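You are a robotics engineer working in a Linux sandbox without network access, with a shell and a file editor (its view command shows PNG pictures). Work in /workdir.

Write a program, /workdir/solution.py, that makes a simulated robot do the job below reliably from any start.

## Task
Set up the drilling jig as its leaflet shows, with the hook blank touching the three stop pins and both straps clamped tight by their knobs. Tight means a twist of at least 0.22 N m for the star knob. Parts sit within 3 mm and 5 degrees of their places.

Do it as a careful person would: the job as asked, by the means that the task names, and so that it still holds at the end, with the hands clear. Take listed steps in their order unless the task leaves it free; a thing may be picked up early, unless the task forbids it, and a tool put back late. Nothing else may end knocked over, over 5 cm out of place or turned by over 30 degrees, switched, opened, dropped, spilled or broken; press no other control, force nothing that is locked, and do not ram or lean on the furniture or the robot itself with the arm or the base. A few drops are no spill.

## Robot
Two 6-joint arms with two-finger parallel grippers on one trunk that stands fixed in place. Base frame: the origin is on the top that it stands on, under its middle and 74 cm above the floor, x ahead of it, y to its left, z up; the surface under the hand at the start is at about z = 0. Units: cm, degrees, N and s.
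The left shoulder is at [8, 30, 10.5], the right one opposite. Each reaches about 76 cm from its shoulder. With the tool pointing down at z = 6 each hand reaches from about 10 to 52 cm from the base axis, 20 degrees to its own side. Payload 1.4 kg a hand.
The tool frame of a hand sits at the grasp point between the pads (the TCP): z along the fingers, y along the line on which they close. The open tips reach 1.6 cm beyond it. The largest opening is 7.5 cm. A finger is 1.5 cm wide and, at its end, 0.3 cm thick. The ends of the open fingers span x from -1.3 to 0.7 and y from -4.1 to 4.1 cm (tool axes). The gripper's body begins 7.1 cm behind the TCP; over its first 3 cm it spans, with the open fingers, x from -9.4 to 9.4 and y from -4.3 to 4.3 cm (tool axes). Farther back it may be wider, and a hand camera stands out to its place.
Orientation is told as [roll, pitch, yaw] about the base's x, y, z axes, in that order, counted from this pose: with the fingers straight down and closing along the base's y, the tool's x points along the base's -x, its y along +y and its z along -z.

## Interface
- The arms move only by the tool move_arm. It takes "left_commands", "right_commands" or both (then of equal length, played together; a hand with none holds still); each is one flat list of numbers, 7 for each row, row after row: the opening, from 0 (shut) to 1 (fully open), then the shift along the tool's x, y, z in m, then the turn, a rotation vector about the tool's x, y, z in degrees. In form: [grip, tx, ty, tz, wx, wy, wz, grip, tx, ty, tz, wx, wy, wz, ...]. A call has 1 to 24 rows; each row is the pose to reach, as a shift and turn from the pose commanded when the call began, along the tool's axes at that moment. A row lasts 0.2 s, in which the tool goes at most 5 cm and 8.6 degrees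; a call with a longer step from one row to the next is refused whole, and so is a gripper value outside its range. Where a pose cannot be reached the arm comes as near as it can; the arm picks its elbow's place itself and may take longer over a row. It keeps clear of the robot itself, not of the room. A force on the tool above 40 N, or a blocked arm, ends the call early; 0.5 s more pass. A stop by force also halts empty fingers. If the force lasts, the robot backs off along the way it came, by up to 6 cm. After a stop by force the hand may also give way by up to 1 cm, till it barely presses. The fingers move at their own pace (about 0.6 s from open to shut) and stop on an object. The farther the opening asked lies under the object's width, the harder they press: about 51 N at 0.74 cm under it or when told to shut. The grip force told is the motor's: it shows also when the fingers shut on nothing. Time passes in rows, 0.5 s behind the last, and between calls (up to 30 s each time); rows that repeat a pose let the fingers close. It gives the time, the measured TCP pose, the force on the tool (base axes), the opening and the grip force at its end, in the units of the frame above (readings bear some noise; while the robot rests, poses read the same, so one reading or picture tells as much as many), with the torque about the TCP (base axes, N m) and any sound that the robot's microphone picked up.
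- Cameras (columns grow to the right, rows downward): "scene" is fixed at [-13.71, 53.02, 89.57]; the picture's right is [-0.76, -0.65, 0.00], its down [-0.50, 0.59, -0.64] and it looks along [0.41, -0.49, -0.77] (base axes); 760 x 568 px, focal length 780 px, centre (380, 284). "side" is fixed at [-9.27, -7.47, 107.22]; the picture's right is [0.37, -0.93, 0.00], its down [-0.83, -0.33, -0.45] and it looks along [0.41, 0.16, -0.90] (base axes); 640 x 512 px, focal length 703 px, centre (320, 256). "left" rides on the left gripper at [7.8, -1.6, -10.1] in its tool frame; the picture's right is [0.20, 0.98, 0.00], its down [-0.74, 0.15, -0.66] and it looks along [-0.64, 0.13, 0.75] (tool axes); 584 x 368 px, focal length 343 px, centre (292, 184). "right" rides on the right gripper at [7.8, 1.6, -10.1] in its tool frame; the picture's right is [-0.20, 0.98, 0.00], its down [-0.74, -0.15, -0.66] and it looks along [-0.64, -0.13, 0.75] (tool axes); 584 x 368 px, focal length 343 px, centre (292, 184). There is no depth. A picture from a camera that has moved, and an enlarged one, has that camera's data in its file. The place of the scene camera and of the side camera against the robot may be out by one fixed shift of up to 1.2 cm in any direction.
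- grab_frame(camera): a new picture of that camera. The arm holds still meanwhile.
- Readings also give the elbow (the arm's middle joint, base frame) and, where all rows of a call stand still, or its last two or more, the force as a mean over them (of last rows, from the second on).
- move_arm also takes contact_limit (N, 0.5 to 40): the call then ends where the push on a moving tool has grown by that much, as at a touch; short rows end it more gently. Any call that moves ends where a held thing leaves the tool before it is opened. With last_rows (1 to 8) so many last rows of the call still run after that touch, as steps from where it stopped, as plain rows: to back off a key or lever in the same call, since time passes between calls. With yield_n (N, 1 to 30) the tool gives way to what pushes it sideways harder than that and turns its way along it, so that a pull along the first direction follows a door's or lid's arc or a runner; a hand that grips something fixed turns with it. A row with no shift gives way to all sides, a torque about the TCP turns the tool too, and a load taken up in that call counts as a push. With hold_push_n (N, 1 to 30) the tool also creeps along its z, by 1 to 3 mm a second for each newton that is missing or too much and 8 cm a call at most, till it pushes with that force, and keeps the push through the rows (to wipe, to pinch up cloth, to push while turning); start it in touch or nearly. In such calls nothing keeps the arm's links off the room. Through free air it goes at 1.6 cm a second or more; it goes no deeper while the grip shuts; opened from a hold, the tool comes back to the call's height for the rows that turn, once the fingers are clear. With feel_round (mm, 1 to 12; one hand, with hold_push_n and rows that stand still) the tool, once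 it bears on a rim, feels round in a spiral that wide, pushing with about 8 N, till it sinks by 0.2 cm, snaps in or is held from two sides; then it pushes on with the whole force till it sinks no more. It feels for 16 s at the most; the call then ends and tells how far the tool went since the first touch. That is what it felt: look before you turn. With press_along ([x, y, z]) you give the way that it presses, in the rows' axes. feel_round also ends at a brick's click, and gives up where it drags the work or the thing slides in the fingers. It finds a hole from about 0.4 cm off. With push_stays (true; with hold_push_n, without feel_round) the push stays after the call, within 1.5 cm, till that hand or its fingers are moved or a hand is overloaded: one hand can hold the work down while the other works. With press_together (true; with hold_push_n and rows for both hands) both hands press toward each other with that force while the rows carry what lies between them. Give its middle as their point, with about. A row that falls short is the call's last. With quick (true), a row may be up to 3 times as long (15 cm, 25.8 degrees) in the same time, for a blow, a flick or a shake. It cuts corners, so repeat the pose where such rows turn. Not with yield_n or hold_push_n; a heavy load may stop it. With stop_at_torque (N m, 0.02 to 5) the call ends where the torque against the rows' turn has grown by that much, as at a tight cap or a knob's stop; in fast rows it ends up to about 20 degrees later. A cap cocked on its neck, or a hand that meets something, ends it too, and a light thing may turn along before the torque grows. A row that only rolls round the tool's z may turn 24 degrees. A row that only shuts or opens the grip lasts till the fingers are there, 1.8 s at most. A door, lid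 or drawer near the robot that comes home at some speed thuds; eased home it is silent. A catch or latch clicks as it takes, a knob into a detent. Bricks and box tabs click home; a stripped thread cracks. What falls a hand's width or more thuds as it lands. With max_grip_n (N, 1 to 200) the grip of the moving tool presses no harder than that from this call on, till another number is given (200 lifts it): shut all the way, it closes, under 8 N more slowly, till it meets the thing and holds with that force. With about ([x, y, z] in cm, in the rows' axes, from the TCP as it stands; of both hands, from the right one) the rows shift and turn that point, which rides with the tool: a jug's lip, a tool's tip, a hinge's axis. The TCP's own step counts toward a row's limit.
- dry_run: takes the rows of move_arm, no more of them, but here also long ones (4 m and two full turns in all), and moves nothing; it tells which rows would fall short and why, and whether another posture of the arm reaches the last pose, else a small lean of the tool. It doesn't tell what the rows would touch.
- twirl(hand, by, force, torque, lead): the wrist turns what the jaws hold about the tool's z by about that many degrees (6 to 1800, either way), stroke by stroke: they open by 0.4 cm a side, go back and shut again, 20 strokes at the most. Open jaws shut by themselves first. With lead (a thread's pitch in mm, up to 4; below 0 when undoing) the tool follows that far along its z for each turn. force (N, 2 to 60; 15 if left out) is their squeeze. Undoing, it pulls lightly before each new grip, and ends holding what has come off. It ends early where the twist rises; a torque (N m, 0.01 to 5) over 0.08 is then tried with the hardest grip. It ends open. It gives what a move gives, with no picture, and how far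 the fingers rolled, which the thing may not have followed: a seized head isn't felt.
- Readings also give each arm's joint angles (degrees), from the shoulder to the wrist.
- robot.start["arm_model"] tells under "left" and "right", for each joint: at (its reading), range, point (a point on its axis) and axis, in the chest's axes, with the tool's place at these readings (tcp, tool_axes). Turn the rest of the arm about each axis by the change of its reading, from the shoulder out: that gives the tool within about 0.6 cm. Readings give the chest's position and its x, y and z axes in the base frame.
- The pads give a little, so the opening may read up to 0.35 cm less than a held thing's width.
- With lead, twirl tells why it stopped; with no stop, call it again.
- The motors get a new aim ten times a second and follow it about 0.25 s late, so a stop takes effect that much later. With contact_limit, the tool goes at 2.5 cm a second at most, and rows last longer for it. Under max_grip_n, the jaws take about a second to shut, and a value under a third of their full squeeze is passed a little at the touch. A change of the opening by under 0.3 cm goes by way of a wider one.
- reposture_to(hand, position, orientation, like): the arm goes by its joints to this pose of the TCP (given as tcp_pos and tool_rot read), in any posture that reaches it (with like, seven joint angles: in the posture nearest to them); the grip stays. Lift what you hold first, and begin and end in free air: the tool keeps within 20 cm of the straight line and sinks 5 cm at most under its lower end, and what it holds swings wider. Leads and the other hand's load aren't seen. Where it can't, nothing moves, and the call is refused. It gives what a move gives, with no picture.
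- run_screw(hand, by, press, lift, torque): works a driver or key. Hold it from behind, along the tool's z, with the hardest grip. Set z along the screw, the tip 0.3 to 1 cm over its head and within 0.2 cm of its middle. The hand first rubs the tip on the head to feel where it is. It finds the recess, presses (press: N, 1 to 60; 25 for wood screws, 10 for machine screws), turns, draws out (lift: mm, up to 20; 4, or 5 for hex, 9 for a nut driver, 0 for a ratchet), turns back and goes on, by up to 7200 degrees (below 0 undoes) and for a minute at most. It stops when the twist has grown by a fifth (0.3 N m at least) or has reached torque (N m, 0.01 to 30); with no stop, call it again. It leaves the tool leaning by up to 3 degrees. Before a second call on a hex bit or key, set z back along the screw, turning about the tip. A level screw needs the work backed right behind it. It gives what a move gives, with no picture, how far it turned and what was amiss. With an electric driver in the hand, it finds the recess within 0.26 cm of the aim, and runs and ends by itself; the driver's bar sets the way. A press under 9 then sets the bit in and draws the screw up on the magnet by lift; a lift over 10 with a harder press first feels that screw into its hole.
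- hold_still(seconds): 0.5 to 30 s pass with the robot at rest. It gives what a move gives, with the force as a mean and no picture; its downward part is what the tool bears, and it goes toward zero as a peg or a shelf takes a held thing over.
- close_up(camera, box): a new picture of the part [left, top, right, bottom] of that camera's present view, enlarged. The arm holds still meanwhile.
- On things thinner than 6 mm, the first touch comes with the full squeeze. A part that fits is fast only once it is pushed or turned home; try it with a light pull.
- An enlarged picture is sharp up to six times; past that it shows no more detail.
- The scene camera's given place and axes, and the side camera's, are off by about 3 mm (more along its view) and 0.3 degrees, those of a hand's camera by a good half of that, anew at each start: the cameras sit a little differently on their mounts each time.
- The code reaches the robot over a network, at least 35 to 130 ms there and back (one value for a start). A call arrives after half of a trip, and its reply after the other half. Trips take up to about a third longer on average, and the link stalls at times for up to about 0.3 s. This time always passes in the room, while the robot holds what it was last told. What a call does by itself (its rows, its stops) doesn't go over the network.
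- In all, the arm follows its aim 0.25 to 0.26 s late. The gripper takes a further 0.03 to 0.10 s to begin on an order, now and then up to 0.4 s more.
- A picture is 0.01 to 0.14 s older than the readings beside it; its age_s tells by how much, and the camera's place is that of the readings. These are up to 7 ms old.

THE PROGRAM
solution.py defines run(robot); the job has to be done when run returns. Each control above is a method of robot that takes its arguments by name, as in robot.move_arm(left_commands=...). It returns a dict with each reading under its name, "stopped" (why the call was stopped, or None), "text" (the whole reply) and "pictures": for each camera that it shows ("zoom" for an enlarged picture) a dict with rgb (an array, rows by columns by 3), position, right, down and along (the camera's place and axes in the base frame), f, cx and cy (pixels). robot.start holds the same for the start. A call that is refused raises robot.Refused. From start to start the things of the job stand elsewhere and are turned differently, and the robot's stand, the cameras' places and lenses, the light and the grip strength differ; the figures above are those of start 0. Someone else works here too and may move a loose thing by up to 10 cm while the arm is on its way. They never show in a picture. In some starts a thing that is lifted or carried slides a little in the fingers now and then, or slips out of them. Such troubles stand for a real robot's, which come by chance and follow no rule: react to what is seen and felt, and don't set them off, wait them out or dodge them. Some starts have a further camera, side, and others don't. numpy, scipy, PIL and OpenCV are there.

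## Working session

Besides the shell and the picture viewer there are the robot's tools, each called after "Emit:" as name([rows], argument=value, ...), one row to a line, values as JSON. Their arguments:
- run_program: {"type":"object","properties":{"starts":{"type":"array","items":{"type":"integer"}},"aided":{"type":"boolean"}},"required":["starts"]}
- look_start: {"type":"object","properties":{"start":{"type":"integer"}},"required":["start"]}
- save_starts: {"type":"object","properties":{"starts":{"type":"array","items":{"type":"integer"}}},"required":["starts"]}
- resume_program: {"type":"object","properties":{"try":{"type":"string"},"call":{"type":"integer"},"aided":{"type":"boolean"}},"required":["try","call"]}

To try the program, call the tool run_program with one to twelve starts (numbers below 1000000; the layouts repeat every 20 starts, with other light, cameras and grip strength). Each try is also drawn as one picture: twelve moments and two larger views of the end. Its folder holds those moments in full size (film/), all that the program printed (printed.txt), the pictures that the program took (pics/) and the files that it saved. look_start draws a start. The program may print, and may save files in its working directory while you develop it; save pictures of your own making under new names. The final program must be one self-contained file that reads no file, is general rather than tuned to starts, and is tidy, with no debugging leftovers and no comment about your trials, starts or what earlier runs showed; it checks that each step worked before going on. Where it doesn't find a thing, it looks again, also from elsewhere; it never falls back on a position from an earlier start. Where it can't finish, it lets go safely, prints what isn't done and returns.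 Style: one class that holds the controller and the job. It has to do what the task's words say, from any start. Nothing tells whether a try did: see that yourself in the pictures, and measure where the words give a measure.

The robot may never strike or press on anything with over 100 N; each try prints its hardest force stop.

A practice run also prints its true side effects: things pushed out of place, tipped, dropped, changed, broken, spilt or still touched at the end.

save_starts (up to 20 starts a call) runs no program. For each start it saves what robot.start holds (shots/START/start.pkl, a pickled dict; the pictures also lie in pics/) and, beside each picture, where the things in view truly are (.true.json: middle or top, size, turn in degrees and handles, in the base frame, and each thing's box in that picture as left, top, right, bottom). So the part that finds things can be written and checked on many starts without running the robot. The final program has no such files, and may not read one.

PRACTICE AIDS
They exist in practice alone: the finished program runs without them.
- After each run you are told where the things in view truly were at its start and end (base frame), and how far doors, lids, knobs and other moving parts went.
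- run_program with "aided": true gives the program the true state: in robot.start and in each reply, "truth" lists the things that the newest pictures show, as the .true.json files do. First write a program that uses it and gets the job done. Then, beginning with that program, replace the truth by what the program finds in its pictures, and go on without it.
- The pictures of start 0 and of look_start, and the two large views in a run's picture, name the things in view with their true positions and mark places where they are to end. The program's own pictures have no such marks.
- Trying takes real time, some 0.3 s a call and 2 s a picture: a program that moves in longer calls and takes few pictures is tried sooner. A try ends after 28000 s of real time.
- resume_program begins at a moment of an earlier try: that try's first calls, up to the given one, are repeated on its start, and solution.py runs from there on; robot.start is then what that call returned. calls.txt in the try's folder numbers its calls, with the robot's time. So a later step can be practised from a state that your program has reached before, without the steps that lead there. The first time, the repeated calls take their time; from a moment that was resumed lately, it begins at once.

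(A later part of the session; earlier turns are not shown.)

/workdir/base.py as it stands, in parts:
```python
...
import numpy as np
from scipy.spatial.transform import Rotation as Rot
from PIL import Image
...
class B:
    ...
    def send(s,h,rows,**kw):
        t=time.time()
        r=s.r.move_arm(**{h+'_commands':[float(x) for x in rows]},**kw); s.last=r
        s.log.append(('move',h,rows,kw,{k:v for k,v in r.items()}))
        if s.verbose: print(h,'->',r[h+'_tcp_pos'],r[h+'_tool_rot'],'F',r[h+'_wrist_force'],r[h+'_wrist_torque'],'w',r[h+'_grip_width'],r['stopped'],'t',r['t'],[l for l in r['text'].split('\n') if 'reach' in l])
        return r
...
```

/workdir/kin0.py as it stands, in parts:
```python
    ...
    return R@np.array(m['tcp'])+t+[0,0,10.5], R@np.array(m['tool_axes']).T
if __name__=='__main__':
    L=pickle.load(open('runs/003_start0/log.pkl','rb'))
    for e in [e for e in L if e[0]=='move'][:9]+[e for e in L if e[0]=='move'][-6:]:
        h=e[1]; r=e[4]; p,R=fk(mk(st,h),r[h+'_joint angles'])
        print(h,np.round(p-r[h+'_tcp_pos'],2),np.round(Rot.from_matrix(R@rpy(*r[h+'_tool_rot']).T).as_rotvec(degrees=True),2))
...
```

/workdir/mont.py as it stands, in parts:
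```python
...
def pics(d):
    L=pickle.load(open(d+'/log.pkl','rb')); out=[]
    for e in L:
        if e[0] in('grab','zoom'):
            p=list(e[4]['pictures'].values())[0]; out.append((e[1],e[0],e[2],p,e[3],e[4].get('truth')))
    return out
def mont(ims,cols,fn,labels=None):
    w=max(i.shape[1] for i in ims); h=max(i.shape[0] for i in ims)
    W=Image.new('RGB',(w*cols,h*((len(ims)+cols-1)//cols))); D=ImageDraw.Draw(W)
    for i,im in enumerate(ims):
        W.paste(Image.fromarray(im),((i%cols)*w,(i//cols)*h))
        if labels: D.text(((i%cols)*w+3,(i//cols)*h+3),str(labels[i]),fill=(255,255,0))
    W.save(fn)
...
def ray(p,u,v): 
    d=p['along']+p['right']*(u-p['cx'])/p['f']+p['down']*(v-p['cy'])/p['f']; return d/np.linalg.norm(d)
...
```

View /workdir/tmp/a.png

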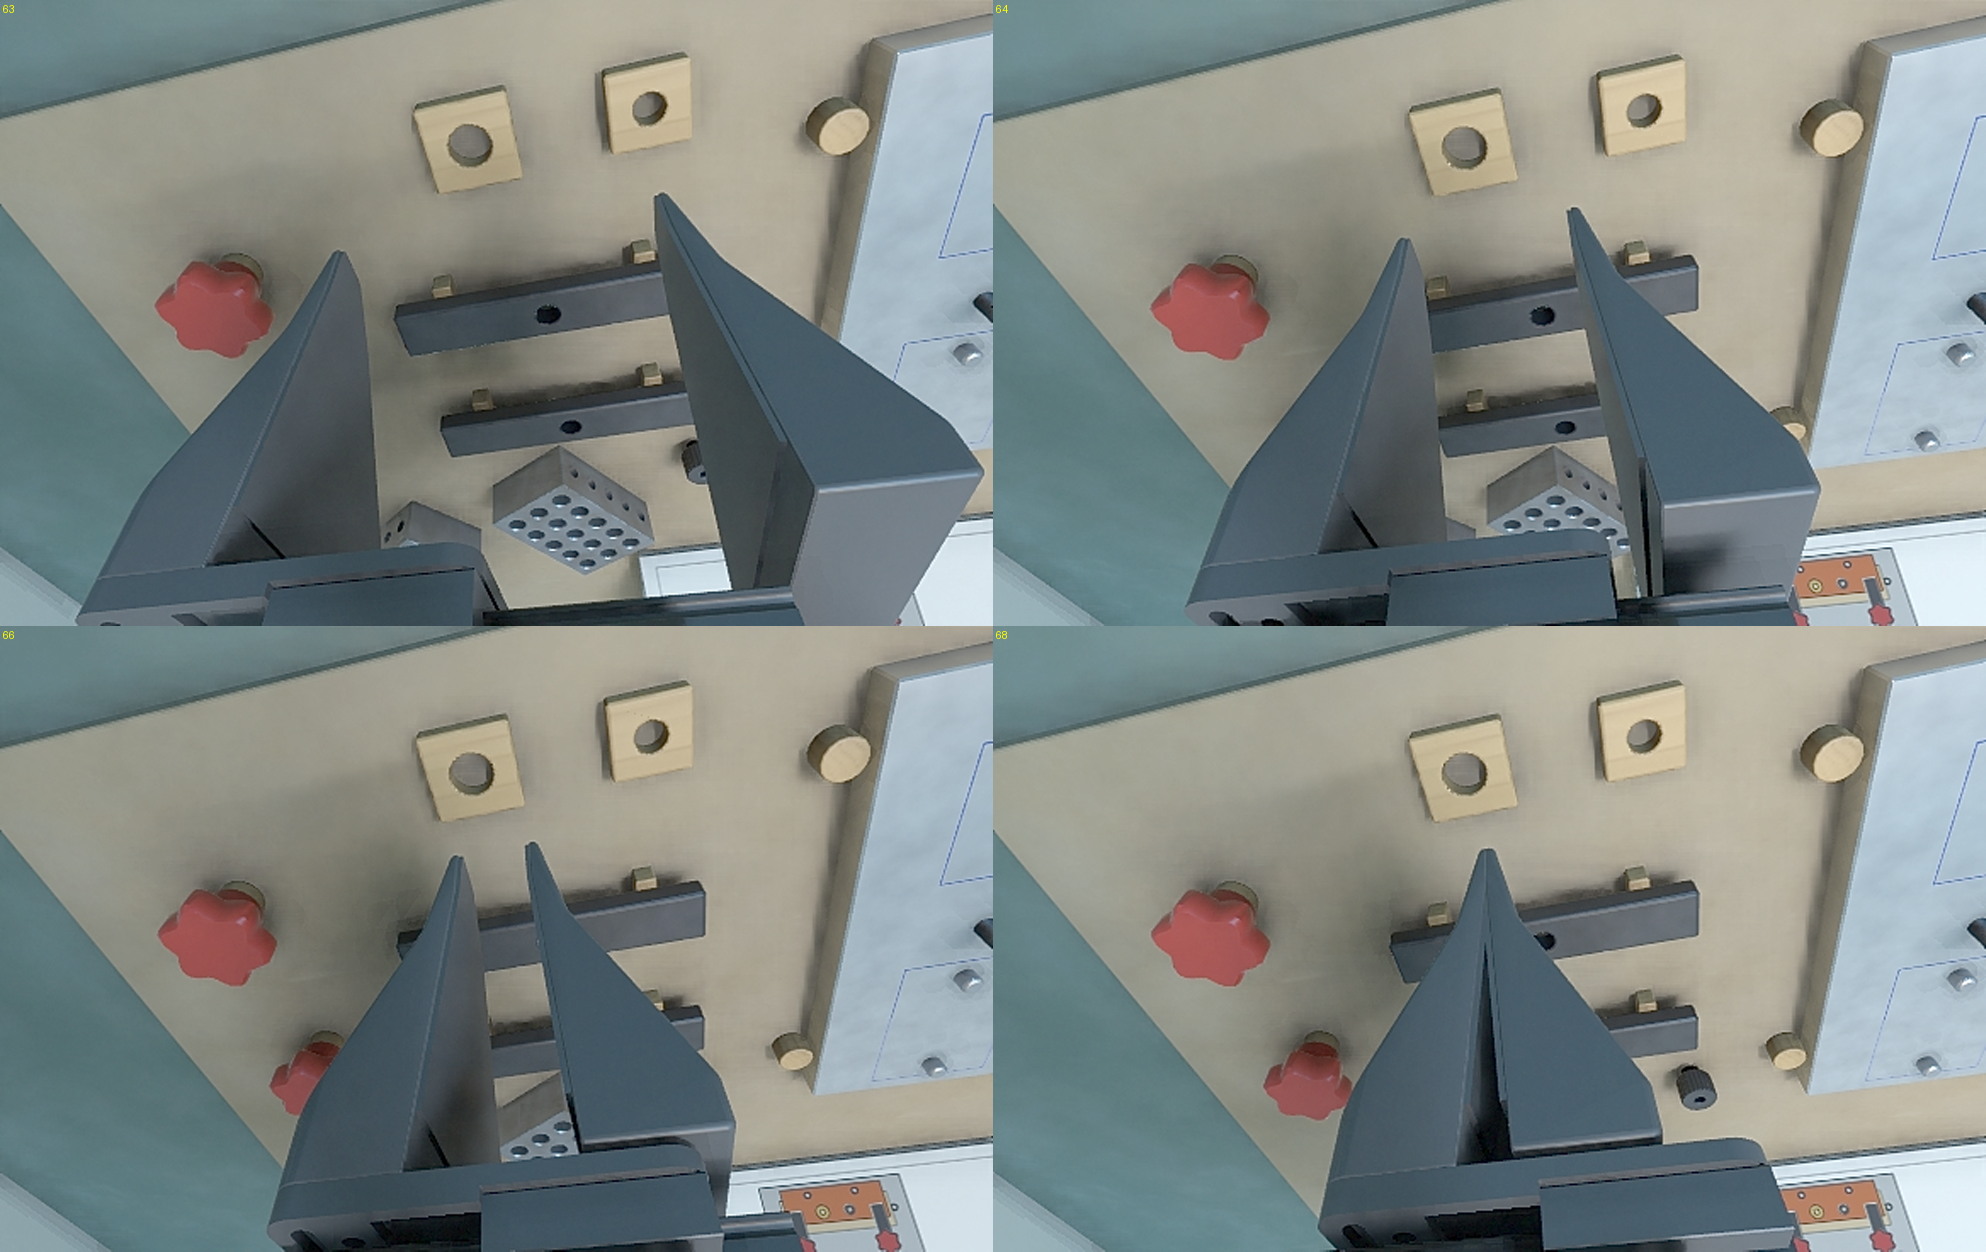

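View /workdir/tmp/b.png

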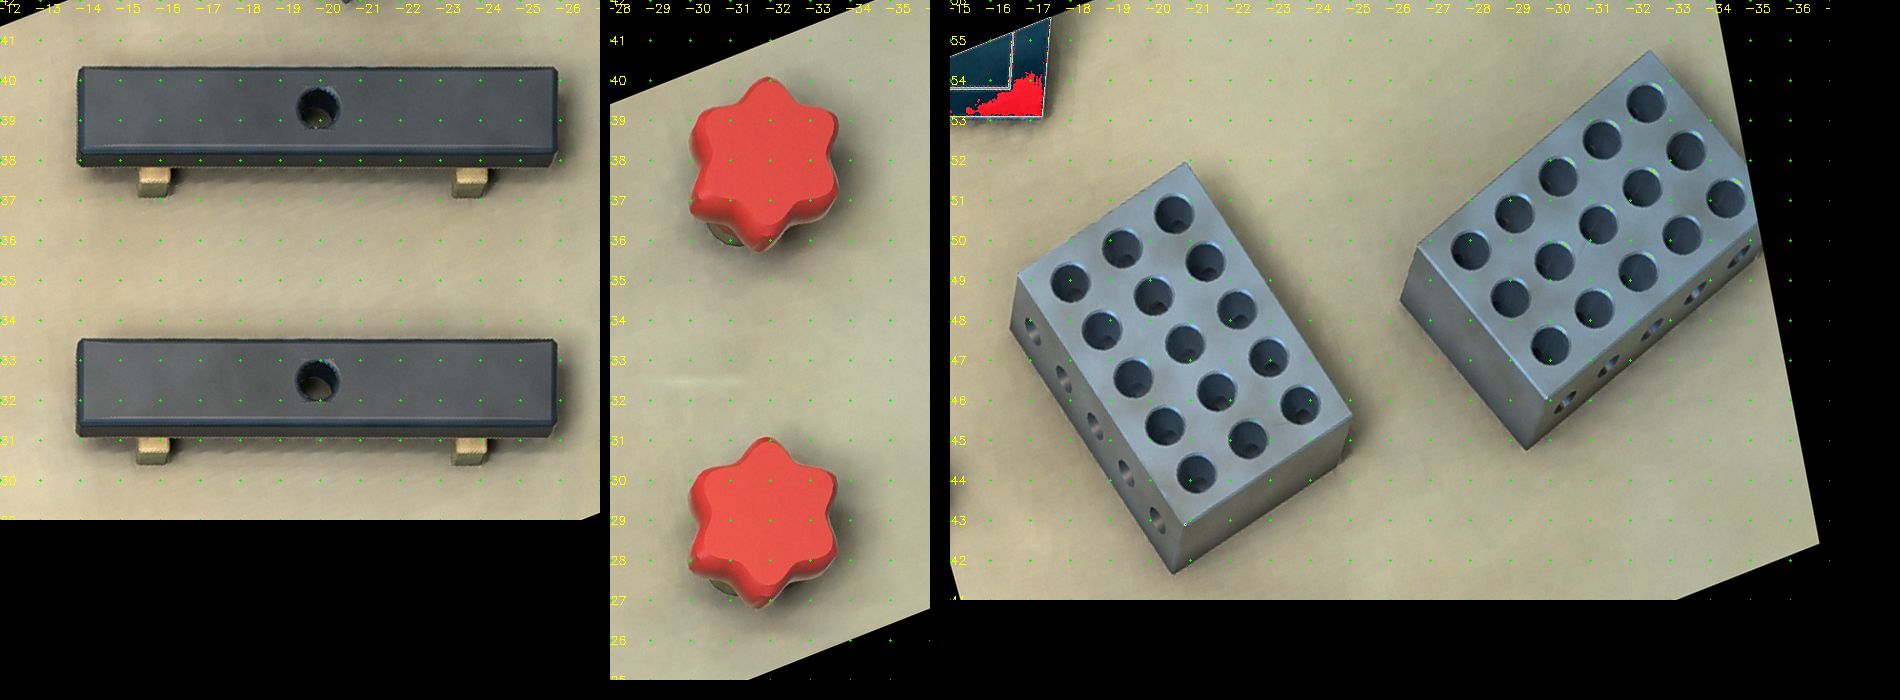

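```bash
cd /workdir; python3 -c "
from mont import *
cam=dict(position=np.array([7.84,1.55,-10.09]),right=np.array([-.2039,.979,0]),down=np.array([-.7389,-.1541,-.656]),along=np.array([-.6422,-.1332,.7548]),f=343.4,cx=292,cy=184)
w=[7.51,3.82,1.5,0]
def tri(pts,s):
    A=np.zeros((3,3));c=np.zeros(3)
    for wi,(u,v) in zip(w,pts):
        d=ray(cam,u/1.7,v/1.7);M=np.eye(3)-np.outer(d,d);A+=M;c+=M@(cam['position']-[0,s*wi/2,0])
    return np.linalg.solve(A,c).round(2)
print('tip',tri([(660,194),(581,208),(532,216),(497,223)],1))
print('kink',tri([(722,260),(624,278),(570,284),(529,294)],1))
print('o2',tri([(945,417),(802,440),(721,451),(657,457)],1))
print('o3',tri([(982,470),(826,488),(735,496),(669,504)],1))
print('ib',tri([(817,490),(669,505),(582,514),(519,522)],1))
print('tipL',tri([(340,251),(411,238),(458,230),(491,223)],-1))
print('farkink',tri([(360,285),(429,272),(472,262)],-1))
print('o2L',tri([(147,488),(243,477),(305,469),(354,464)],-1))
def ony(u,v,y):
    d=ray(cam,u/1.7,v/1.7); return (cam['position']+d*(y-cam['position'][1])/d[1]).round(2)
print('left inner face',[ony(u,v,-3.755) for u,v in[(344,252),(360,285),(372,430),(381,548),(310,350),(248,490),(250,515),(285,555),(208,565)]])
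"
```

```text
tip [0.57 0.1  1.68]
kink [ 0.45  0.71 -0.92]
o2 [ 0.57  2.41 -5.19]
o3 [ 0.58  2.4  -5.94]
ib [ 0.71  0.42 -6.03]
tipL [ 0.61 -0.1   1.63]
farkink [-0.58 -0.06  1.83]
o2L [ 0.35 -2.44 -4.48]
left inner face [array([ 0.55, -3.76,  1.63]), array([-0.53, -3.76,  1.67]), array([-2.79, -3.76, -1.22]), array([-4.43, -3.76, -3.4 ]), array([ 0.57, -3.76, -1.79]), array([ 0.91, -3.76, -5.15]), array([ 0.66, -3.76, -5.42]), array([-0.57, -3.76, -5.45]), array([ 1.16, -3.76, -6.43])]
```

```bash
cd /workdir; mkdir -p src; cat > src/a_geom.py <<'EOF'
"""Sets up the drilling jig as its leaflet shows (lengths in cm, angles in degrees)."""
from types import SimpleNamespace as Record

import cv2
import numpy as np
from scipy.spatial.transform import Rotation

X, Y, Z = np.eye(3)


# ---------------------------------------------------------------- poses

def turn(vector):
    return Rotation.from_rotvec(vector, degrees=True).as_matrix()


def turn_vector(matrix):
    return Rotation.from_matrix(matrix[:3, :3]).as_rotvec(degrees=True)


def pose(position=(0, 0, 0), matrix=np.eye(3)):
    out = np.eye(4)
    out[:3, :3], out[:3, 3] = matrix, position
    return out


def flat_pose(x, y, z, yaw=0.0):
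    return pose((x, y, z), turn(Z * yaw))


def inverse(frame):
    return pose(-frame[:3, :3].T @ frame[:3, 3], frame[:3, :3].T)


def carry(frame, points):
    return np.asarray(points, float) @ frame[:3, :3].T + frame[:3, 3]


def nudged(frame, step):
    """The frame shifted by step[:3] and turned about its own origin by step[3:]."""
    return pose(frame[:3, 3] + step[:3], turn(step[3:]) @ frame[:3, :3])


def step_between(start, end):
    return np.r_[end[:3, 3] - start[:3, 3], turn_vector(end[:3, :3] @ start[:3, :3].T)]


def lifted(frame, height):
    return pose(frame[:3, 3] + Z * height, frame[:3, :3])


def unit(vector):
    return vector / np.linalg.norm(vector, axis=-1, keepdims=True)


def yaw_of(frame):
    return np.degrees(np.arctan2(frame[1, 0], frame[0, 0]))


def tilt_of(frame):
    return np.degrees(np.arccos(np.clip(frame[2, 2], -1, 1)))


def wrapped(angle, period=360.0):
    return (angle + period / 2) % period - period / 2


# ---------------------------------------------------------------- shapes
# A shape is a set of convex solids, which hide things and are in the way, and of edges to look for.

def new_shape(spacing):
    return Record(spacing=spacing, solids=[], corners=[], rounds=[], points=np.zeros((0, 3)),
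                  steps=np.zeros((0, 3)), painted=np.zeros(0, bool), weights=np.zeros(0))


def add_edge(shape, corners, weight=1.0, painted=False, spacing=None):
    corners = np.asarray(corners, float)
    for a, b in zip(corners[:-1], corners[1:]):
        count = max(1, round(np.linalg.norm(b - a) / (spacing or shape.spacing)))
        share = (np.arange(count)[:, None] + 0.5) / count
        shape.points = np.vstack([shape.points, a + share * (b - a)])
        shape.steps = np.vstack([shape.steps, np.tile((b - a) / count, (count, 1))])
        shape.painted = np.r_[shape.painted, np.full(count, painted)]
        shape.weights = np.r_[shape.weights, np.full(count, weight)]


def rectangle(x, y, length, width, z):
    signs = np.array([(-1, -1), (1, -1), (1, 1), (-1, 1), (-1, -1)])
    return np.c_[(x, y) + signs * (length / 2, width / 2), np.full(5, z)]


def circle(x, y, radius, z, count=16):
    angle = np.linspace(0, 2 * np.pi, count + 1)
    return np.c_[x + radius * np.cos(angle), y + radius * np.sin(angle), np.full(count + 1, z)]


def add_ring(shape, x, y, radius, z, weight=1.0, count=16):
    add_edge(shape, circle(x, y, radius / np.cos(np.pi / count), z, count), weight, spacing=9)


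def add_solid(shape, corners):
    hull = ConvexHull(corners)
    shape.solids.append(np.unique(hull.equations.round(6), axis=0))
    shape.corners.append(np.asarray(corners, float)[hull.vertices])


def add_box(shape, x, y, length, width, bottom, top, weight=1.0, foot=0.4, spacing=None):
    low, high = rectangle(x, y, length, width, bottom), rectangle(x, y, length, width, top)
    add_solid(shape, np.vstack([low[:4], high[:4]]))
    if weight:
        add_edge(shape, high, weight, spacing=spacing)
        add_edge(shape, low, weight * foot, spacing=spacing)
        for a, b in zip(low[:4], high[:4]):
            add_edge(shape, [a, b], weight * 0.6)


def add_cylinder(shape, x, y, radius, bottom, top, weight=1.0, foot=0.4, bevel=0.0):
    add_solid(shape, np.vstack([circle(x, y, radius - bevel / 2, z, 12)[:-1]
                                for z in (bottom + bevel / 2, top - bevel / 2)]))
    add_ring(shape, x, y, radius - bevel / 2, top - bevel / 3, weight)
    if foot:
        add_ring(shape, x, y, radius - bevel / 2, bottom + bevel / 3, weight * foot)
    shape.rounds.append((x, y, radius, bottom + bevel, top - bevel, weight))


def edges_of(shape, eye):
    """Edge samples of a shape, with the outlines of its round parts as seen from eye (its own frame)."""
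    points, steps, weights = [shape.points], [shape.steps], [shape.weights]
    for x, y, radius, bottom, top, weight in shape.rounds:
        away = np.hypot(eye[0] - x, eye[1] - y)
        if away < radius * 1.2:
            continue
        count = max(1, round((top - bottom) / 0.2))
        heights = bottom + (np.arange(count) + 0.5) / count * (top - bottom)
        for side in (-1, 1):
            angle = np.arctan2(eye[1] - y, eye[0] - x) + side * np.arccos(radius / away)
            points.append(np.c_[np.full(count, x + radius * np.cos(angle)),
                                np.full(count, y + radius * np.sin(angle)), heights])
            steps.append(np.tile(Z * (top - bottom) / count, (count, 1)))
            weights.append(np.full(count, weight))
    points = np.vstack(points)
    painted = np.r_[shape.painted, np.zeros(len(points) - len(shape.painted), bool)]
    return points, np.vstack(steps), painted, np.concatenate(weights)


def hidden_by(shape, frame, eye, points, margin=-0.02):
    """Which of the points the shape, standing at frame, hides from eye."""
    back = inverse(frame)
    eye, rays = carry(back, eye), (points - eye) @ frame[:3, :3]
    hidden = np.zeros(len(points), bool)
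    for planes in shape.solids:
        gap = margin - (planes[:, :3] @ eye + planes[:, 3])
        rate = rays @ planes[:, :3].T
        rate[np.abs(rate) < 1e-9] = 1e-9
        cut = gap / rate
        enters = np.where(rate < 0, cut, 0).max(axis=1)
        leaves = np.where(rate > 0, cut, 1).min(axis=1)
        hidden |= np.maximum(enters, 0) < np.minimum(leaves, 1)
    return hidden


def clearance(shape, frame, points):
    """About how far each point lies outside the shape (below zero: inside)."""
    local = carry(inverse(frame), points)
    return np.min([(local @ planes[:, :3].T + planes[:, 3]).max(axis=1) for planes in shape.solids], axis=0)


# The board and the plate are told from the point on the table under the plate's middle.
BOARD_TOP, PLATE_TOP, STUD_TOP = 1.2, 2.7, 7.5
PIN_HOLES = [(-8.25, -4.0), (-8.25, 4.0), (-5.0, 9.5)]
STUDS = [(0.2, -6.8), (0.2, 6.8)]
BLOCK_X, BLANK_X, TEMPLATE_X = 5.8, -5.0, -6.6
TEMPLATE_PIN_HOLES = [(-1.65, -4.0), (-1.65, 4.0)]
BUSH_HOLES = {"small bush": (1.25, 2.25, 0.53), "large bush": (1.25, -2.25, 0.73)}
PIN_RESTS = [(-8.75, 18.5), (-8.75, 24.0), (-8.75, 29.5)]
STRAP_RESTS = [(-2.95, -23.5), (3.85, -23.5)]
KNOB_RESTS = [(-6.25, -35.5), (2.75, -35.5)]
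TEMPLATE_REST = (9.75, 26.5)


def board_shape():
    shape = new_shape(0.3)
    add_box(shape, 12.25, 0, 52, 86, 0, BOARD_TOP, 0.5, spacing=0.7)
    for x, y in [(-7.95, 12.8), (-7.95, -12.8), (7.45, 12.8), (7.45, -12.8), (-11.05, 0), (11.05, 0)]:
        add_cylinder(shape, x, y, 0.75, BOARD_TOP, 2.7, 0.6, 0)
    for x, y in PIN_RESTS:
        add_box(shape, x, y, 2.7, 2.7, BOARD_TOP, 2.7, 0.6)
    for y, size, radius in [(-18.8, 2.7, 0.55), (-24.8, 3.1, 0.75)]:
        add_box(shape, -9.75, y, size, size, BOARD_TOP, 1.8, 0.6)
        add_ring(shape, -9.75, y, radius, 1.8, 0.6)
    for x, y in STRAP_RESTS:
        for side in (-4, 4):
            add_box(shape, x, y + side, 3.4, 0.8, BOARD_TOP, 2.2, 0)
    for x, y in KNOB_RESTS:
        add_cylinder(shape, x, y, 0.9, BOARD_TOP, 2.0, 0.3, 0)
    add_solid(shape, [(x, y, z) for x, z in [(18.8, 1.2), (34, 27.7), (38, 1.2)] for y in (-21, 21)])
    return shape


def plate_shape():
    shape = new_shape(0.3)
    add_box(shape, 0, 0, 20.5, 24, BOARD_TOP, PLATE_TOP, 0.8, 0.3)
    add_edge(shape, rectangle(BLANK_X, 0, 5.5, 18, PLATE_TOP), 1.5, painted=True)
    for x, y in PIN_HOLES:
        add_ring(shape, x, y, 0.55, PLATE_TOP)
    for x, y in STUDS:
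        add_edge(shape, rectangle(BLOCK_X, y, 7.62, 5.08, PLATE_TOP), 1.5, painted=True)
        add_cylinder(shape, x, y, 0.4, PLATE_TOP, STUD_TOP, 1.5, 0.5, 0.06)
        for side in (-2.86, 2.86):
            add_cylinder(shape, BLOCK_X + side, y, 0.42, PLATE_TOP, 3.4, 0.15, 0, 0.15)
    return shape


def part_shapes():
    """The parts, each told from the middle of its underside."""
    shapes = {kind: new_shape(0.25) for kind in
              ("pin", "blank", "template", "small bush", "large bush", "block", "strap", "knob")}
    add_cylinder(shapes["pin"], 0, 0, 0.5, 0, 4.5, foot=1, bevel=0.12)
    add_box(shapes["blank"], 0, 0, 5.5, 18, 0, 1.9)
    add_box(shapes["template"], 0, 0, 5.8, 17, 0, 0.6, foot=0.7)
    for x, y, radius in [(*hole, 0.55) for hole in TEMPLATE_PIN_HOLES] + list(BUSH_HOLES.values()):
        add_ring(shapes["template"], x, y, radius, 0.6, 1.5, 20)
    for kind, head, shank, bore in [("small bush", 0.9, 0.5, 0.27), ("large bush", 1.15, 0.7, 0.44)]:
        add_cylinder(shapes[kind], 0, 0, shank, 0, 0.6, 0.5, 1)
        add_cylinder(shapes[kind], 0, 0, head, 0.6, 1.9, foot=0.8)
        add_ring(shapes[kind], 0, 0, bore, 1.9)
    add_box(shapes["block"], 0, 0, 7.62, 5.08, 0, 2.54)
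    for x in np.arange(-2, 3) * 1.43:
        for y in (-1.59, 0, 1.59):
            add_ring(shapes["block"], x, y, 0.48, 2.54, 0.8, 10)
    add_box(shapes["strap"], 0, 0, 12, 2.2, 0, 1, foot=0.8)
    add_ring(shapes["strap"], 0, 0, 0.52, 1)
    add_cylinder(shapes["knob"], 0, 0, 1.1, 0, 1.3, 0.7, 1)
    add_solid(shapes["knob"], np.vstack([circle(0, 0, 1.62, z, 12)[:-1] for z in (1.3, 2.5)]))
    angle = np.linspace(0, 2 * np.pi, 61)
    radius = 1.76 + 0.19 * np.cos(6 * angle)
    add_edge(shapes["knob"], np.c_[radius * np.cos(angle), radius * np.sin(angle), np.full(61, 2.4)], 1)
    add_edge(shapes["knob"], np.c_[radius * np.cos(angle), radius * np.sin(angle), np.full(61, 1.35)], 0.7)
    return shapes


def finger_shape(side):
    """One finger in the tool's frame, with its inner face at y = 0."""
    shape = new_shape(0.2)
    levels = [(1.65, -0.55, 0.25), (-0.9, -2.55, 0.72), (-5.0, -5.6, 2.42), (-9.0, -7.0, 2.5)]
    for pair in zip(levels[:-1], levels[1:]):
        add_solid(shape, [(x, side * y, z) for z, far, thick in pair for x in (0.6, far) for y in (0, thick)])
    return shape
EOF
sed -i 's/^from scipy.spatial.transform import Rotation/from scipy.spatial import ConvexHull\nfrom scipy.spatial.transform import Rotation/' src/a_geom.py
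cat > src/b_see.py <<'EOF'


# ---------------------------------------------------------------- pictures

def view_of(picture):
    """A picture made ready for edge fitting; its frame is the camera's (x right, y down, z along)."""
    rgb = np.asarray(picture["rgb"])[..., :3].astype(np.float32)
    level = np.log(rgb + 0.25 * rgb.mean())
    grey = level.mean(axis=2, keepdims=True)
    tones = np.concatenate([grey, 1.2 * (level - grey)], axis=2)
    axes = np.array([picture[name] for name in ("right", "down", "along")], float).T
    return Record(rgb=rgb, tones=cv2.GaussianBlur(tones, (0, 0), 0.7), f=picture["f"],
                  centre=np.array([picture["cx"], picture["cy"]]) - 0.5, size=np.array(rgb.shape[1::-1]),
                  frame=pose(picture["position"], Rotation.from_matrix(axes).as_matrix()),
                  blinds=[], maps={})


def project(view, points, frame=None):
    frame = view.frame if frame is None else frame
    local = (points - frame[:3, 3]) @ frame[:3, :3]
    return view.centre + view.f * local[..., :2] / np.maximum(local[..., 2:], 0.5)


def in_picture(view, pixels, border=3):
    return ((pixels > border) & (pixels < view.size - 1 - border)).all(axis=-1)


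def sampled(image, pixels):
    grid = pixels.reshape(len(pixels), -1, 2).astype(np.float32)
    values = cv2.remap(image, grid[..., 0], grid[..., 1], cv2.INTER_LINEAR, borderMode=cv2.BORDER_REPLICATE)
    return values.reshape(pixels.shape[:-1] + image.shape[2:])


def in_sight(view, points, things):
    """Which points the picture shows, given the things and the robot's own parts before them."""
    seen = in_picture(view, project(view, points)) & ((points - view.frame[:3, 3]) @ view.frame[:3, 2] > 2)
    for shape, frame, margin in view.blinds + [(thing.shape, thing.frame, -0.02) for thing in things]:
        index = np.flatnonzero(seen)
        if len(index):
            seen[index] = ~hidden_by(shape, frame, view.frame[:3, 3], points[index], margin)
    return seen


def visible_edges(view, targets, things):
    """The edge samples of the targets that the view shows, thinned to one in about three pixels."""
    rows = []
    for number, thing in enumerate(targets):
        points, steps, painted, weights = edges_of(thing.shape, carry(inverse(thing.frame), view.frame[:3, 3]))
        rows.append((points, carry(thing.frame, points), steps @ thing.frame[:3, :3].T, painted, weights,
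                     np.full(len(points), number)))
    local, points, steps, painted, weights, owner = (np.concatenate(column) for column in zip(*rows))
    along = project(view, points + steps / 2) - project(view, points - steps / 2)
    length = np.linalg.norm(along, axis=1) + 1e-9
    keep = np.diff(np.floor(np.cumsum(np.minimum(length, 3)) / 3 + 1e-6), prepend=0) > 0
    keep[keep] = in_sight(view, points[keep], things)
    along = along[keep] / length[keep, None]
    return Record(local=local[keep], points=points[keep], steps=steps[keep], owner=owner[keep],
                  painted=painted[keep], weights=weights[keep] * np.clip(length[keep] / 4, 0.75, 1.5),
                  pixels=project(view, points[keep]), along=along, normals=along[:, ::-1] * (-1, 1))


def edge_candidates(view, edges, reach):
    """Offsets (pixels) and strengths (0 to 1) of the edges found across each sample."""
    offsets = np.arange(-reach - 2, reach + 3)
    line = edges.pixels[:, None] + offsets[None, :, None] * edges.normals[:, None]
    profile = sum(sampled(view.tones, line + shift * edges.along[:, None]) for shift in (-1.5, 0, 1.5)) / 3
    step = np.linalg.norm(profile[:, 2:] - profile[:, :-2], axis=2) / 2
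    red = profile[..., 0] + profile[..., 1]
    padded = np.pad(red, ((0, 0), (1, 1)), mode="edge")
    groove = np.maximum(np.minimum(padded[:, :-4], padded[:, 4:]) - red[:, 1:-1], 0) / 1.5
    response = np.where(edges.painted[:, None], groove, step)
    left, middle, right = response[:, :-2], response[:, 1:-1], response[:, 2:]
    peak = (middle >= left) & (middle > right)
    shift = np.where(peak, 0.5 * (left - right) / np.minimum(left - 2 * middle + right, -1e-9), 0)
    return offsets[2:-2] + shift, peak * middle ** 2 / (middle ** 2 + 0.035 ** 2)


def spread(shift, turn_by):
    """The information matrix of a pose known to within these shifts and turns."""
    return np.diag(1 / np.r_[np.broadcast_to(shift, 3), np.broadcast_to(turn_by, 3)].astype(float) ** 2)


def fit(view, targets, things, priors, camera=None, widths=(5, 2.5, 1.2, 0.8)):
    """Moves the camera and the targets till the models' edges lie on the picture's.

    priors maps a target's number to (frame, information); camera is (pivot frame, frame it is
    expected at, information). Returns the support found for each target and the poses' covariance.
    """
    free = list(priors)
    size = 6 * (len(free) + 1)
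    pivot = camera[0] if camera else view.frame
    for width in widths:
        edges = visible_edges(view, targets, things)
        if not len(edges.points):
            return Record(share=np.zeros(len(targets)), amount=np.zeros(len(targets)), total=0.0,
                          pivot=pivot, covariance=np.eye(size) * 9, cost=0.0)
        offsets, strengths = edge_candidates(view, edges, int(2.5 * width + 1.5))
        local = (edges.points - view.frame[:3, 3]) @ view.frame[:3, :3]
        slope = np.c_[edges.normals, -(edges.normals * local[:, :2]).sum(axis=1) / local[:, 2]]
        slope = (slope * view.f / local[:, 2:]) @ view.frame[:3, :3].T

        def leverage(origin):
            return np.c_[slope, np.radians(np.cross(edges.points - origin, slope))]

        jacobian, information, pull = np.zeros((len(slope), size)), np.zeros((size, size)), np.zeros(size)
        information[:6, :6] = camera[2] if camera else spread(1e-4, 1e-4)
        if camera:
            jacobian[:, :6], pull[:6] = -leverage(pivot[:3, 3]), step_between(pivot, camera[1])
        for slot, number in enumerate(free, 1):
            span = slice(6 * slot, 6 * slot + 6)
            jacobian[:, span] = leverage(targets[number].frame[:3, 3]) * (edges.owner == number)[:, None]
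            information[span, span] = priors[number][1]
            pull[span] = step_between(targets[number].frame, priors[number][0])
        change = np.zeros(size)
        for _ in range(8):
            miss = offsets - (jacobian @ change)[:, None]
            belief = strengths ** 2 * np.exp(-0.5 * (miss / width) ** 2)
            total = belief.sum(axis=1)
            aim = (belief * offsets).sum(axis=1) / (total + 1e-9)
            weight = edges.weights * total / (total + 0.15) / (2 * max(width, 1.0) ** 2)
            normal = jacobian.T @ (jacobian * weight[:, None]) + information
            change = np.linalg.solve(normal, jacobian.T @ (weight * aim) + information @ pull)
        if camera:
            shift = nudged(pivot, change[:6]) @ inverse(pivot)
            pivot, view.frame = shift @ pivot, shift @ view.frame
            view.blinds = [(shape, shift @ frame, margin) for shape, frame, margin in view.blinds]
        for slot, number in enumerate(free, 1):
            targets[number].frame = nudged(targets[number].frame, change[6 * slot:6 * slot + 6])
    miss = offsets - (jacobian @ change)[:, None]
    found = (strengths * np.exp(-0.5 * (miss / 1.0) ** 2)).max(axis=1) * edges.weights
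    amount = np.bincount(edges.owner, edges.weights, len(targets))
    return Record(share=np.bincount(edges.owner, found, len(targets)) / (amount + 1e-9), amount=amount,
                  total=found.sum() / edges.weights.sum(), pivot=pivot, covariance=np.linalg.inv(normal),
                  cost=float((change - pull) @ information @ (change - pull)))


def direction_maps(view, blur):
    """For eight directions, how clearly an edge of that direction passes near each pixel."""
    if blur not in view.maps:
        across, down = (cv2.Sobel(view.tones, cv2.CV_32F, *order, ksize=3) / 8 for order in ((1, 0), (0, 1)))
        xx, yy, xy = ((a * b).sum(axis=2) for a, b in ((across, across), (down, down), (across, down)))
        angle = 0.5 * np.arctan2(2 * xy, xx - yy)
        clear = (xx + yy) / (xx + yy + 0.035 ** 2)
        maps = []
        for normal in np.arange(8) * np.pi / 8:
            agree = np.cos(angle - normal) ** 2
            maps.append(cv2.GaussianBlur(clear * (agree ** 4 - 0.27), (0, 0), blur))
        view.maps[blur] = np.pad(np.array(maps, np.float32), ((0, 0), (1, 1), (1, 1)))
    return view.maps[blur]


def edge_scores(view, edges, pixels, shifts, blur, normals=None):
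    """How well the samples at pixels match the picture's edges under each shift."""
    normals = edges.normals if normals is None else normals
    maps = direction_maps(view, blur)
    bins = np.round(np.arctan2(normals[:, 1], normals[:, 0]) / (np.pi / 8)).astype(int) % 8
    places = np.clip(np.round(pixels[None] + shifts[:, None]).astype(int) + 1, 0, view.size + 1)
    return maps[bins[None], places[..., 1], places[..., 0]] @ edges.weights / edges.weights.sum()
EOF
cat > t1.py <<'EOF'
import sys; from mont import *
exec(open('src/a_geom.py').read()+open('src/b_see.py').read())
SH=part_shapes(); FING={s:finger_shape(s) for s in (-1,1)}
def world0():
    B=flat_pose(34.75,4,0); T=[Record(kind='board',shape=board_shape(),frame=B),Record(kind='plate',shape=plate_shape(),frame=B.copy())]
    def add(k,*a): T.append(Record(kind=k,shape=SH[k],frame=flat_pose(*a)))
    for y in(22.5,28,33.5): add('pin',26,y,1.2)
    add('blank',34.5,30.5,1.2,3); add('template',44.5,30.5,2.2); add('small bush',43.7,-13.4,1.2); add('large bush',17.8,5.2,0)
    add('block',46.7,-20.4,1.2,34); add('block',49.7,-30.7,1.2,-50)
    add('strap',31.8,-19.5,2.2,90); add('strap',38.6,-19.5,2.2,90); add('knob',28.5,-31.5,2); add('knob',37.5,-31.5,2)
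    return T
MOUNT={h:pose((7.81,s*1.6,-10.1),Rotation.from_matrix(np.array([(-s*.203,.979,0),(-.7389,-s*.153,-.656),(-.6425,-s*.133,.7546)]).T).as_matrix()) for h,s in(('left',-1),('right',1))}
def overlay(view,targets,things,s=2,gam=0.7):
    e=visible_edges(view,targets,things); im=cv2.resize((255*(view.rgb/255)**gam).astype(np.uint8),None,fx=s,fy=s,interpolation=cv2.INTER_CUBIC)
    for (u,v) in (e.pixels+.5)*s-.5: cv2.circle(im,(int(round(u*16)),int(round(v*16))),12,(0,255,0),-1,cv2.LINE_AA,4)
    return im
def handview(q):
    v=view_of(q[3]); h=q[0]; tool=v.frame@inverse(MOUNT[h]); w=q[4][h+'_grip_width']
    v.blinds=[(FING[s],tool@pose((0,s*w/2,0)),0.12) for s in(-1,1)]
    return v,tool
def shiftview(v,S):
    v.frame=S@v.frame; v.blinds=[(a,S@b,c) for a,b,c in v.blinds]
def locate(v,tool,T,err=np.zeros(6)):
    f0,b0=v.frame,v.blinds; best=[]
    g=np.arange(-40,41,3); shifts=np.stack(np.meshgrid(g,g),-1).reshape(-1,2)
    e=visible_edges(v,T,T)
    for roll in np.arange(-6,6.1,2):
      for dz in(-.8,0,.8):
        F=v.frame@pose((0,0,dz),turn(Z*roll))
        sc=edge_scores(v,e,project(v,e.points,F),shifts,2.5); i=sc.argmax()
        best.append((sc[i],F@pose(matrix=turn(np.degrees([shifts[i][1]/v.f,-shifts[i][0]/v.f,0])))))
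    best.sort(key=lambda b:-b[0]); out=[]
    for sc,F in best[:3]:
        v.frame,v.blinds=f0,b0; S=F@inverse(f0); shiftview(v,S)
        r=fit(v,T,T,{},(S@tool,tool,spread(1,4)),(8,5,3,1.5,0.8,0.8)); out.append((r.total,r,v.frame,v.blinds))
    _,r,v.frame,v.blinds=max(out,key=lambda o:o[0]); return r
if __name__=='__main__':
    P=pics('runs/004_start0'); T=world0(); ims=[]; lab=[]; res={}
    for i,q in enumerate(P):
        if q[0] in('left','right') and q[1]=='grab':
            t=time.time(); v,tool=handview(q); r=locate(v,tool,T)
            print(i,q[0],tool[:3,3].round(1),'err',step_between(tool,r.pivot).round(2),'tot %.2f'%r.total,np.sqrt(np.diag(r.covariance)).round(2),'%.1fs'%(time.time()-t),q[4][q[0]+'_joint angles'])
            ims.append(overlay(v,T,T,1.5)); lab.append(i); res[i]=(r.pivot,tool,v.frame)
    pickle.dump(res,open('tmp/res4.pkl','wb'))
    mont(ims[:6],2,'tmp/a.png',lab[:6]); mont(ims[16:22],2,'tmp/b.png',lab[16:22])
EOF
python3 t1.py
```

```text
26 left [42.1 29.8 12.2] err [-0.31  0.2   0.13 -1.   -0.48  0.86] tot 0.80 [0.02 0.03 0.02 0.12 0.09 0.07] 0.6s [0.2, 29.9, 0.0, 67.5, 82.1, 89.8, 0.5]
28 left [43.9 33.   9.6] err [ 0.04  0.41 -0.01 -1.03 -0.44  0.83] tot 0.76 [0.01 0.02 0.02 0.1  0.09 0.05] 0.7s [1.8, 26.8, 0.0, 78.0, 76.1, 90.1, -78.3]
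30 left [28.2 28.1 12.2] err [-0.31  0.1  -0.02 -0.65 -0.58  0.96] tot 0.69 [0.01 0.01 0.02 0.06 0.06 0.04] 1.1s [4.1, -1.6, 0.0, 106.9, 74.3, 90.0, 3.7]
31 left [21.8 27.8  9.4] err [-0.34  0.07 -0.08 -0.86 -0.32  0.7 ] tot 0.64 [0.02 0.02 0.02 0.05 0.05 0.05] 1.1s [7.2, -29.9, 0.0, 132.8, 62.4, 91.4, 7.0]
33 left [21.8 28.  11.5] err [-0.32  0.02 -0.05 -0.56 -0.57  0.81] tot 0.69 [0.01 0.02 0.02 0.07 0.07 0.05] 1.1s [6.0, -15.5, 0.0, 120.2, 75.2, 90.8, 6.5]
34 left [28.3  7.9 12.2] err [-0.42  0.21 -0.09 -0.3   0.05  0.81] tot 0.71 [0.01 0.01 0.01 0.04 0.07 0.03] 1.0s [39.6, 15.9, 0.0, 87.1, 76.6, 90.0, 39.6]
35 left [26.3  8.   6.8] err [-0.38  0.29 -0.2  -0.21 -0.05  0.77] tot 0.67 [0.01 0.01 0.02 0.05 0.07 0.04] 0.8s [41.8, 14.6, 0.0, 101.3, 64.7, 90.0, 41.6]
37 left [28.6  8.2 11.2] err [-0.3   0.4  -0.19 -0.2  -0.16  1.04] tot 0.66 [0.01 0.01 0.02 0.06 0.08 0.03] 1.0s [43.4, 18.1, 0.0, 86.4, 74.7, 90.0, 4.0]
38 left [33.9 10.7 11.1] err [-0.27  0.36 -0.09 -0.34 -0.1   0.67] tot 0.73 [0.01 0.01 0.01 0.06 0.09 0.04] 0.8s [35.2, 24.5, 0.0, 77.8, 77.5, 90.0, -5.3]
40 left [34.2 10.8 10.8] err [-0.4  -0.05 -0.08 -0.39  0.2   0.86] tot 0.74 [0.01 0.01 0.01 0.05 0.07 0.03] 1.0s [28.0, 20.7, 0.0, 84.2, 76.0, 90.0, 57.5]
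41 left [37.9 11.1 11.5] err [-0.4   0.11 -0.1  -0.46 -0.09  0.77] tot 0.76 [0.02 0.01 0.01 0.04 0.1  0.04] 0.8s [27.5, 30.7, 0.0, 67.9, 80.8, 90.0, 27.8]
43 left [34.1 11.  10.6] err [ 0.16  0.47 -0.13 -0.09  0.19  0.99] tot 0.67 [0.01 0.01 0.01 0.05 0.06 0.03] 1.1s [40.2, 20.3, 0.0, 85.1, 75.6, 89.9, -59.3]
44 left [18.2  9.1 10.2] err [-0.19  0.43 -0.37  0.2  -0.06  1.04] tot 0.57 [0.02 0.02 0.03 0.06 0.08 0.05] 1.2s [61.3, 2.9, 0.0, 106.9, 70.0, 90.0, -9.3]
45 left [18.   8.9  4.9] err [-0.1   0.55 -0.3   0.12  0.38  0.57] tot 0.49 [0.01 0.01 0.02 0.04 0.07 0.05] 1.1s [61.2, -3.6, 0.0, 124.9, 48.9, 89.1, -8.5]
47 left [17.7 12.  12.2] err [-0.26  0.34 -0.34 -0.09 -0.06  0.76] tot 0.54 [0.02 0.02 0.03 0.06 0.08 0.05] 1.3s [58.7, -3.8, 0.0, 108.8, 74.4, 89.5, -11.0]
48 right [ 28.3 -31.6  11.7] err [-0.23  0.27  0.55  1.98  2.18 -1.63] tot 0.74 [0.02 0.02 0.04 0.08 0.09 0.05] 1.0s [-3.2, -1.1, 0.0, 107.3, 73.5, 90.3, -2.6]
49 right [ 24.8 -31.5   7.1] err [-0.41  0.35  0.15  2.05  2.21 -1.13] tot 0.69 [0.02 0.02 0.02 0.06 0.05 0.06] 0.8s [-4.2, -22.2, 0.0, 134.0, 53.3, 89.4, -3.8]
51 right [ 30.9 -20.6   8.9] err [-0.12 -0.18  0.34  0.09  2.34 -1.7 ] tot 0.66 [0.01 0.02 0.01 0.06 0.05 0.05] 1.1s [18.1, 7.6, 0.0, 104.6, 67.0, 90.4, 17.8]
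53 right [ 32.1 -21.6   8. ] err [-0.06 -0.51  0.24 -0.08  2.9  -1.87] tot 0.60 [0.01 0.01 0.01 0.07 0.05 0.04] 1.3s [25.1, 7.2, 0.0, 107.3, 66.1, 89.6, -54.2]
55 right [ 44.8 -21.5   9.4] err [-0.11 -0.11  0.22  0.69  2.47 -1.39] tot 0.79 [0.01 0.01 0.01 0.07 0.12 0.04] 0.9s [14.1, 38.9, 0.0, 59.3, 81.3, 89.7, -17.3]
57 right [ 41.1 -15.2   6.3] err [-0.02 -0.58  0.18  0.26  2.77 -1.39] tot 0.73 [0.01 0.01 0.01 0.07 0.12 0.05] 0.6s [23.6, 36.6, 0.0, 70.4, 74.0, 89.6, -6.1]
59 right [ 36.1 -14.9  12.1] err [-0.07 -0.51  0.15  0.08  2.54 -1.57] tot 0.75 [0.01 0.02 0.01 0.08 0.09 0.04] 0.9s [27.1, 23.9, 0.0, 76.4, 79.1, 89.9, -2.8]
60 right [27.9 -0.4 12.3] err [ 0.11 -0.92  0.1  -1.27  2.11 -1.57] tot 0.69 [0.01 0.02 0.02 0.06 0.08 0.04] 1.0s [52.3, 32.5, 0.0, 63.0, 84.4, 90.4, 12.3]
61 right [31.9 -2.9 10.6] err [ 0.01 -0.57  0.13 -1.13  2.6  -1.27] tot 0.76 [0.01 0.01 0.02 0.04 0.09 0.03] 1.0s [42.0, 32.0, 0.0, 67.8, 81.0, 90.2, 41.5]
62 right [33.1 -3.2 10.8] err [ 0.29 -1.12  0.04 -1.12  2.9  -1.68] tot 0.71 [0.01 0.01 0.01 0.05 0.06 0.03] 1.0s [48.9, 32.9, 0.0, 65.9, 81.2, 90.0, -40.1]
63 right [ 25.  -19.9  10.2] err [-0.17  0.14  0.23 -0.59  2.11 -1.74] tot 0.63 [0.01 0.02 0.02 0.07 0.06 0.04] 1.2s [23.6, -3.5, 0.0, 113.3, 70.0, 89.9, 22.7]
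64 right [ 24.9 -20.   10.1] err [-0.21  0.11  0.23 -0.5   1.98 -1.67] tot 0.63 [0.01 0.02 0.02 0.06 0.06 0.04] 1.2s [23.6, -4.0, 0.0, 113.7, 69.8, 89.9, 22.7]
66 right [ 24.9 -20.   10.1] err [-0.21  0.13  0.22 -0.49  1.85 -1.69] tot 0.64 [0.01 0.02 0.02 0.06 0.08 0.04] 0.9s [23.6, -3.9, 0.0, 113.7, 69.9, 89.9, 22.7]
68 right [ 24.9 -19.9  10.1] err [-0.19  0.12  0.21 -0.47  1.84 -1.72] tot 0.62 [0.01 0.02 0.02 0.06 0.08 0.04] 1.0s [23.6, -3.9, 0.0, 113.7, 69.9, 89.9, 22.8]
```

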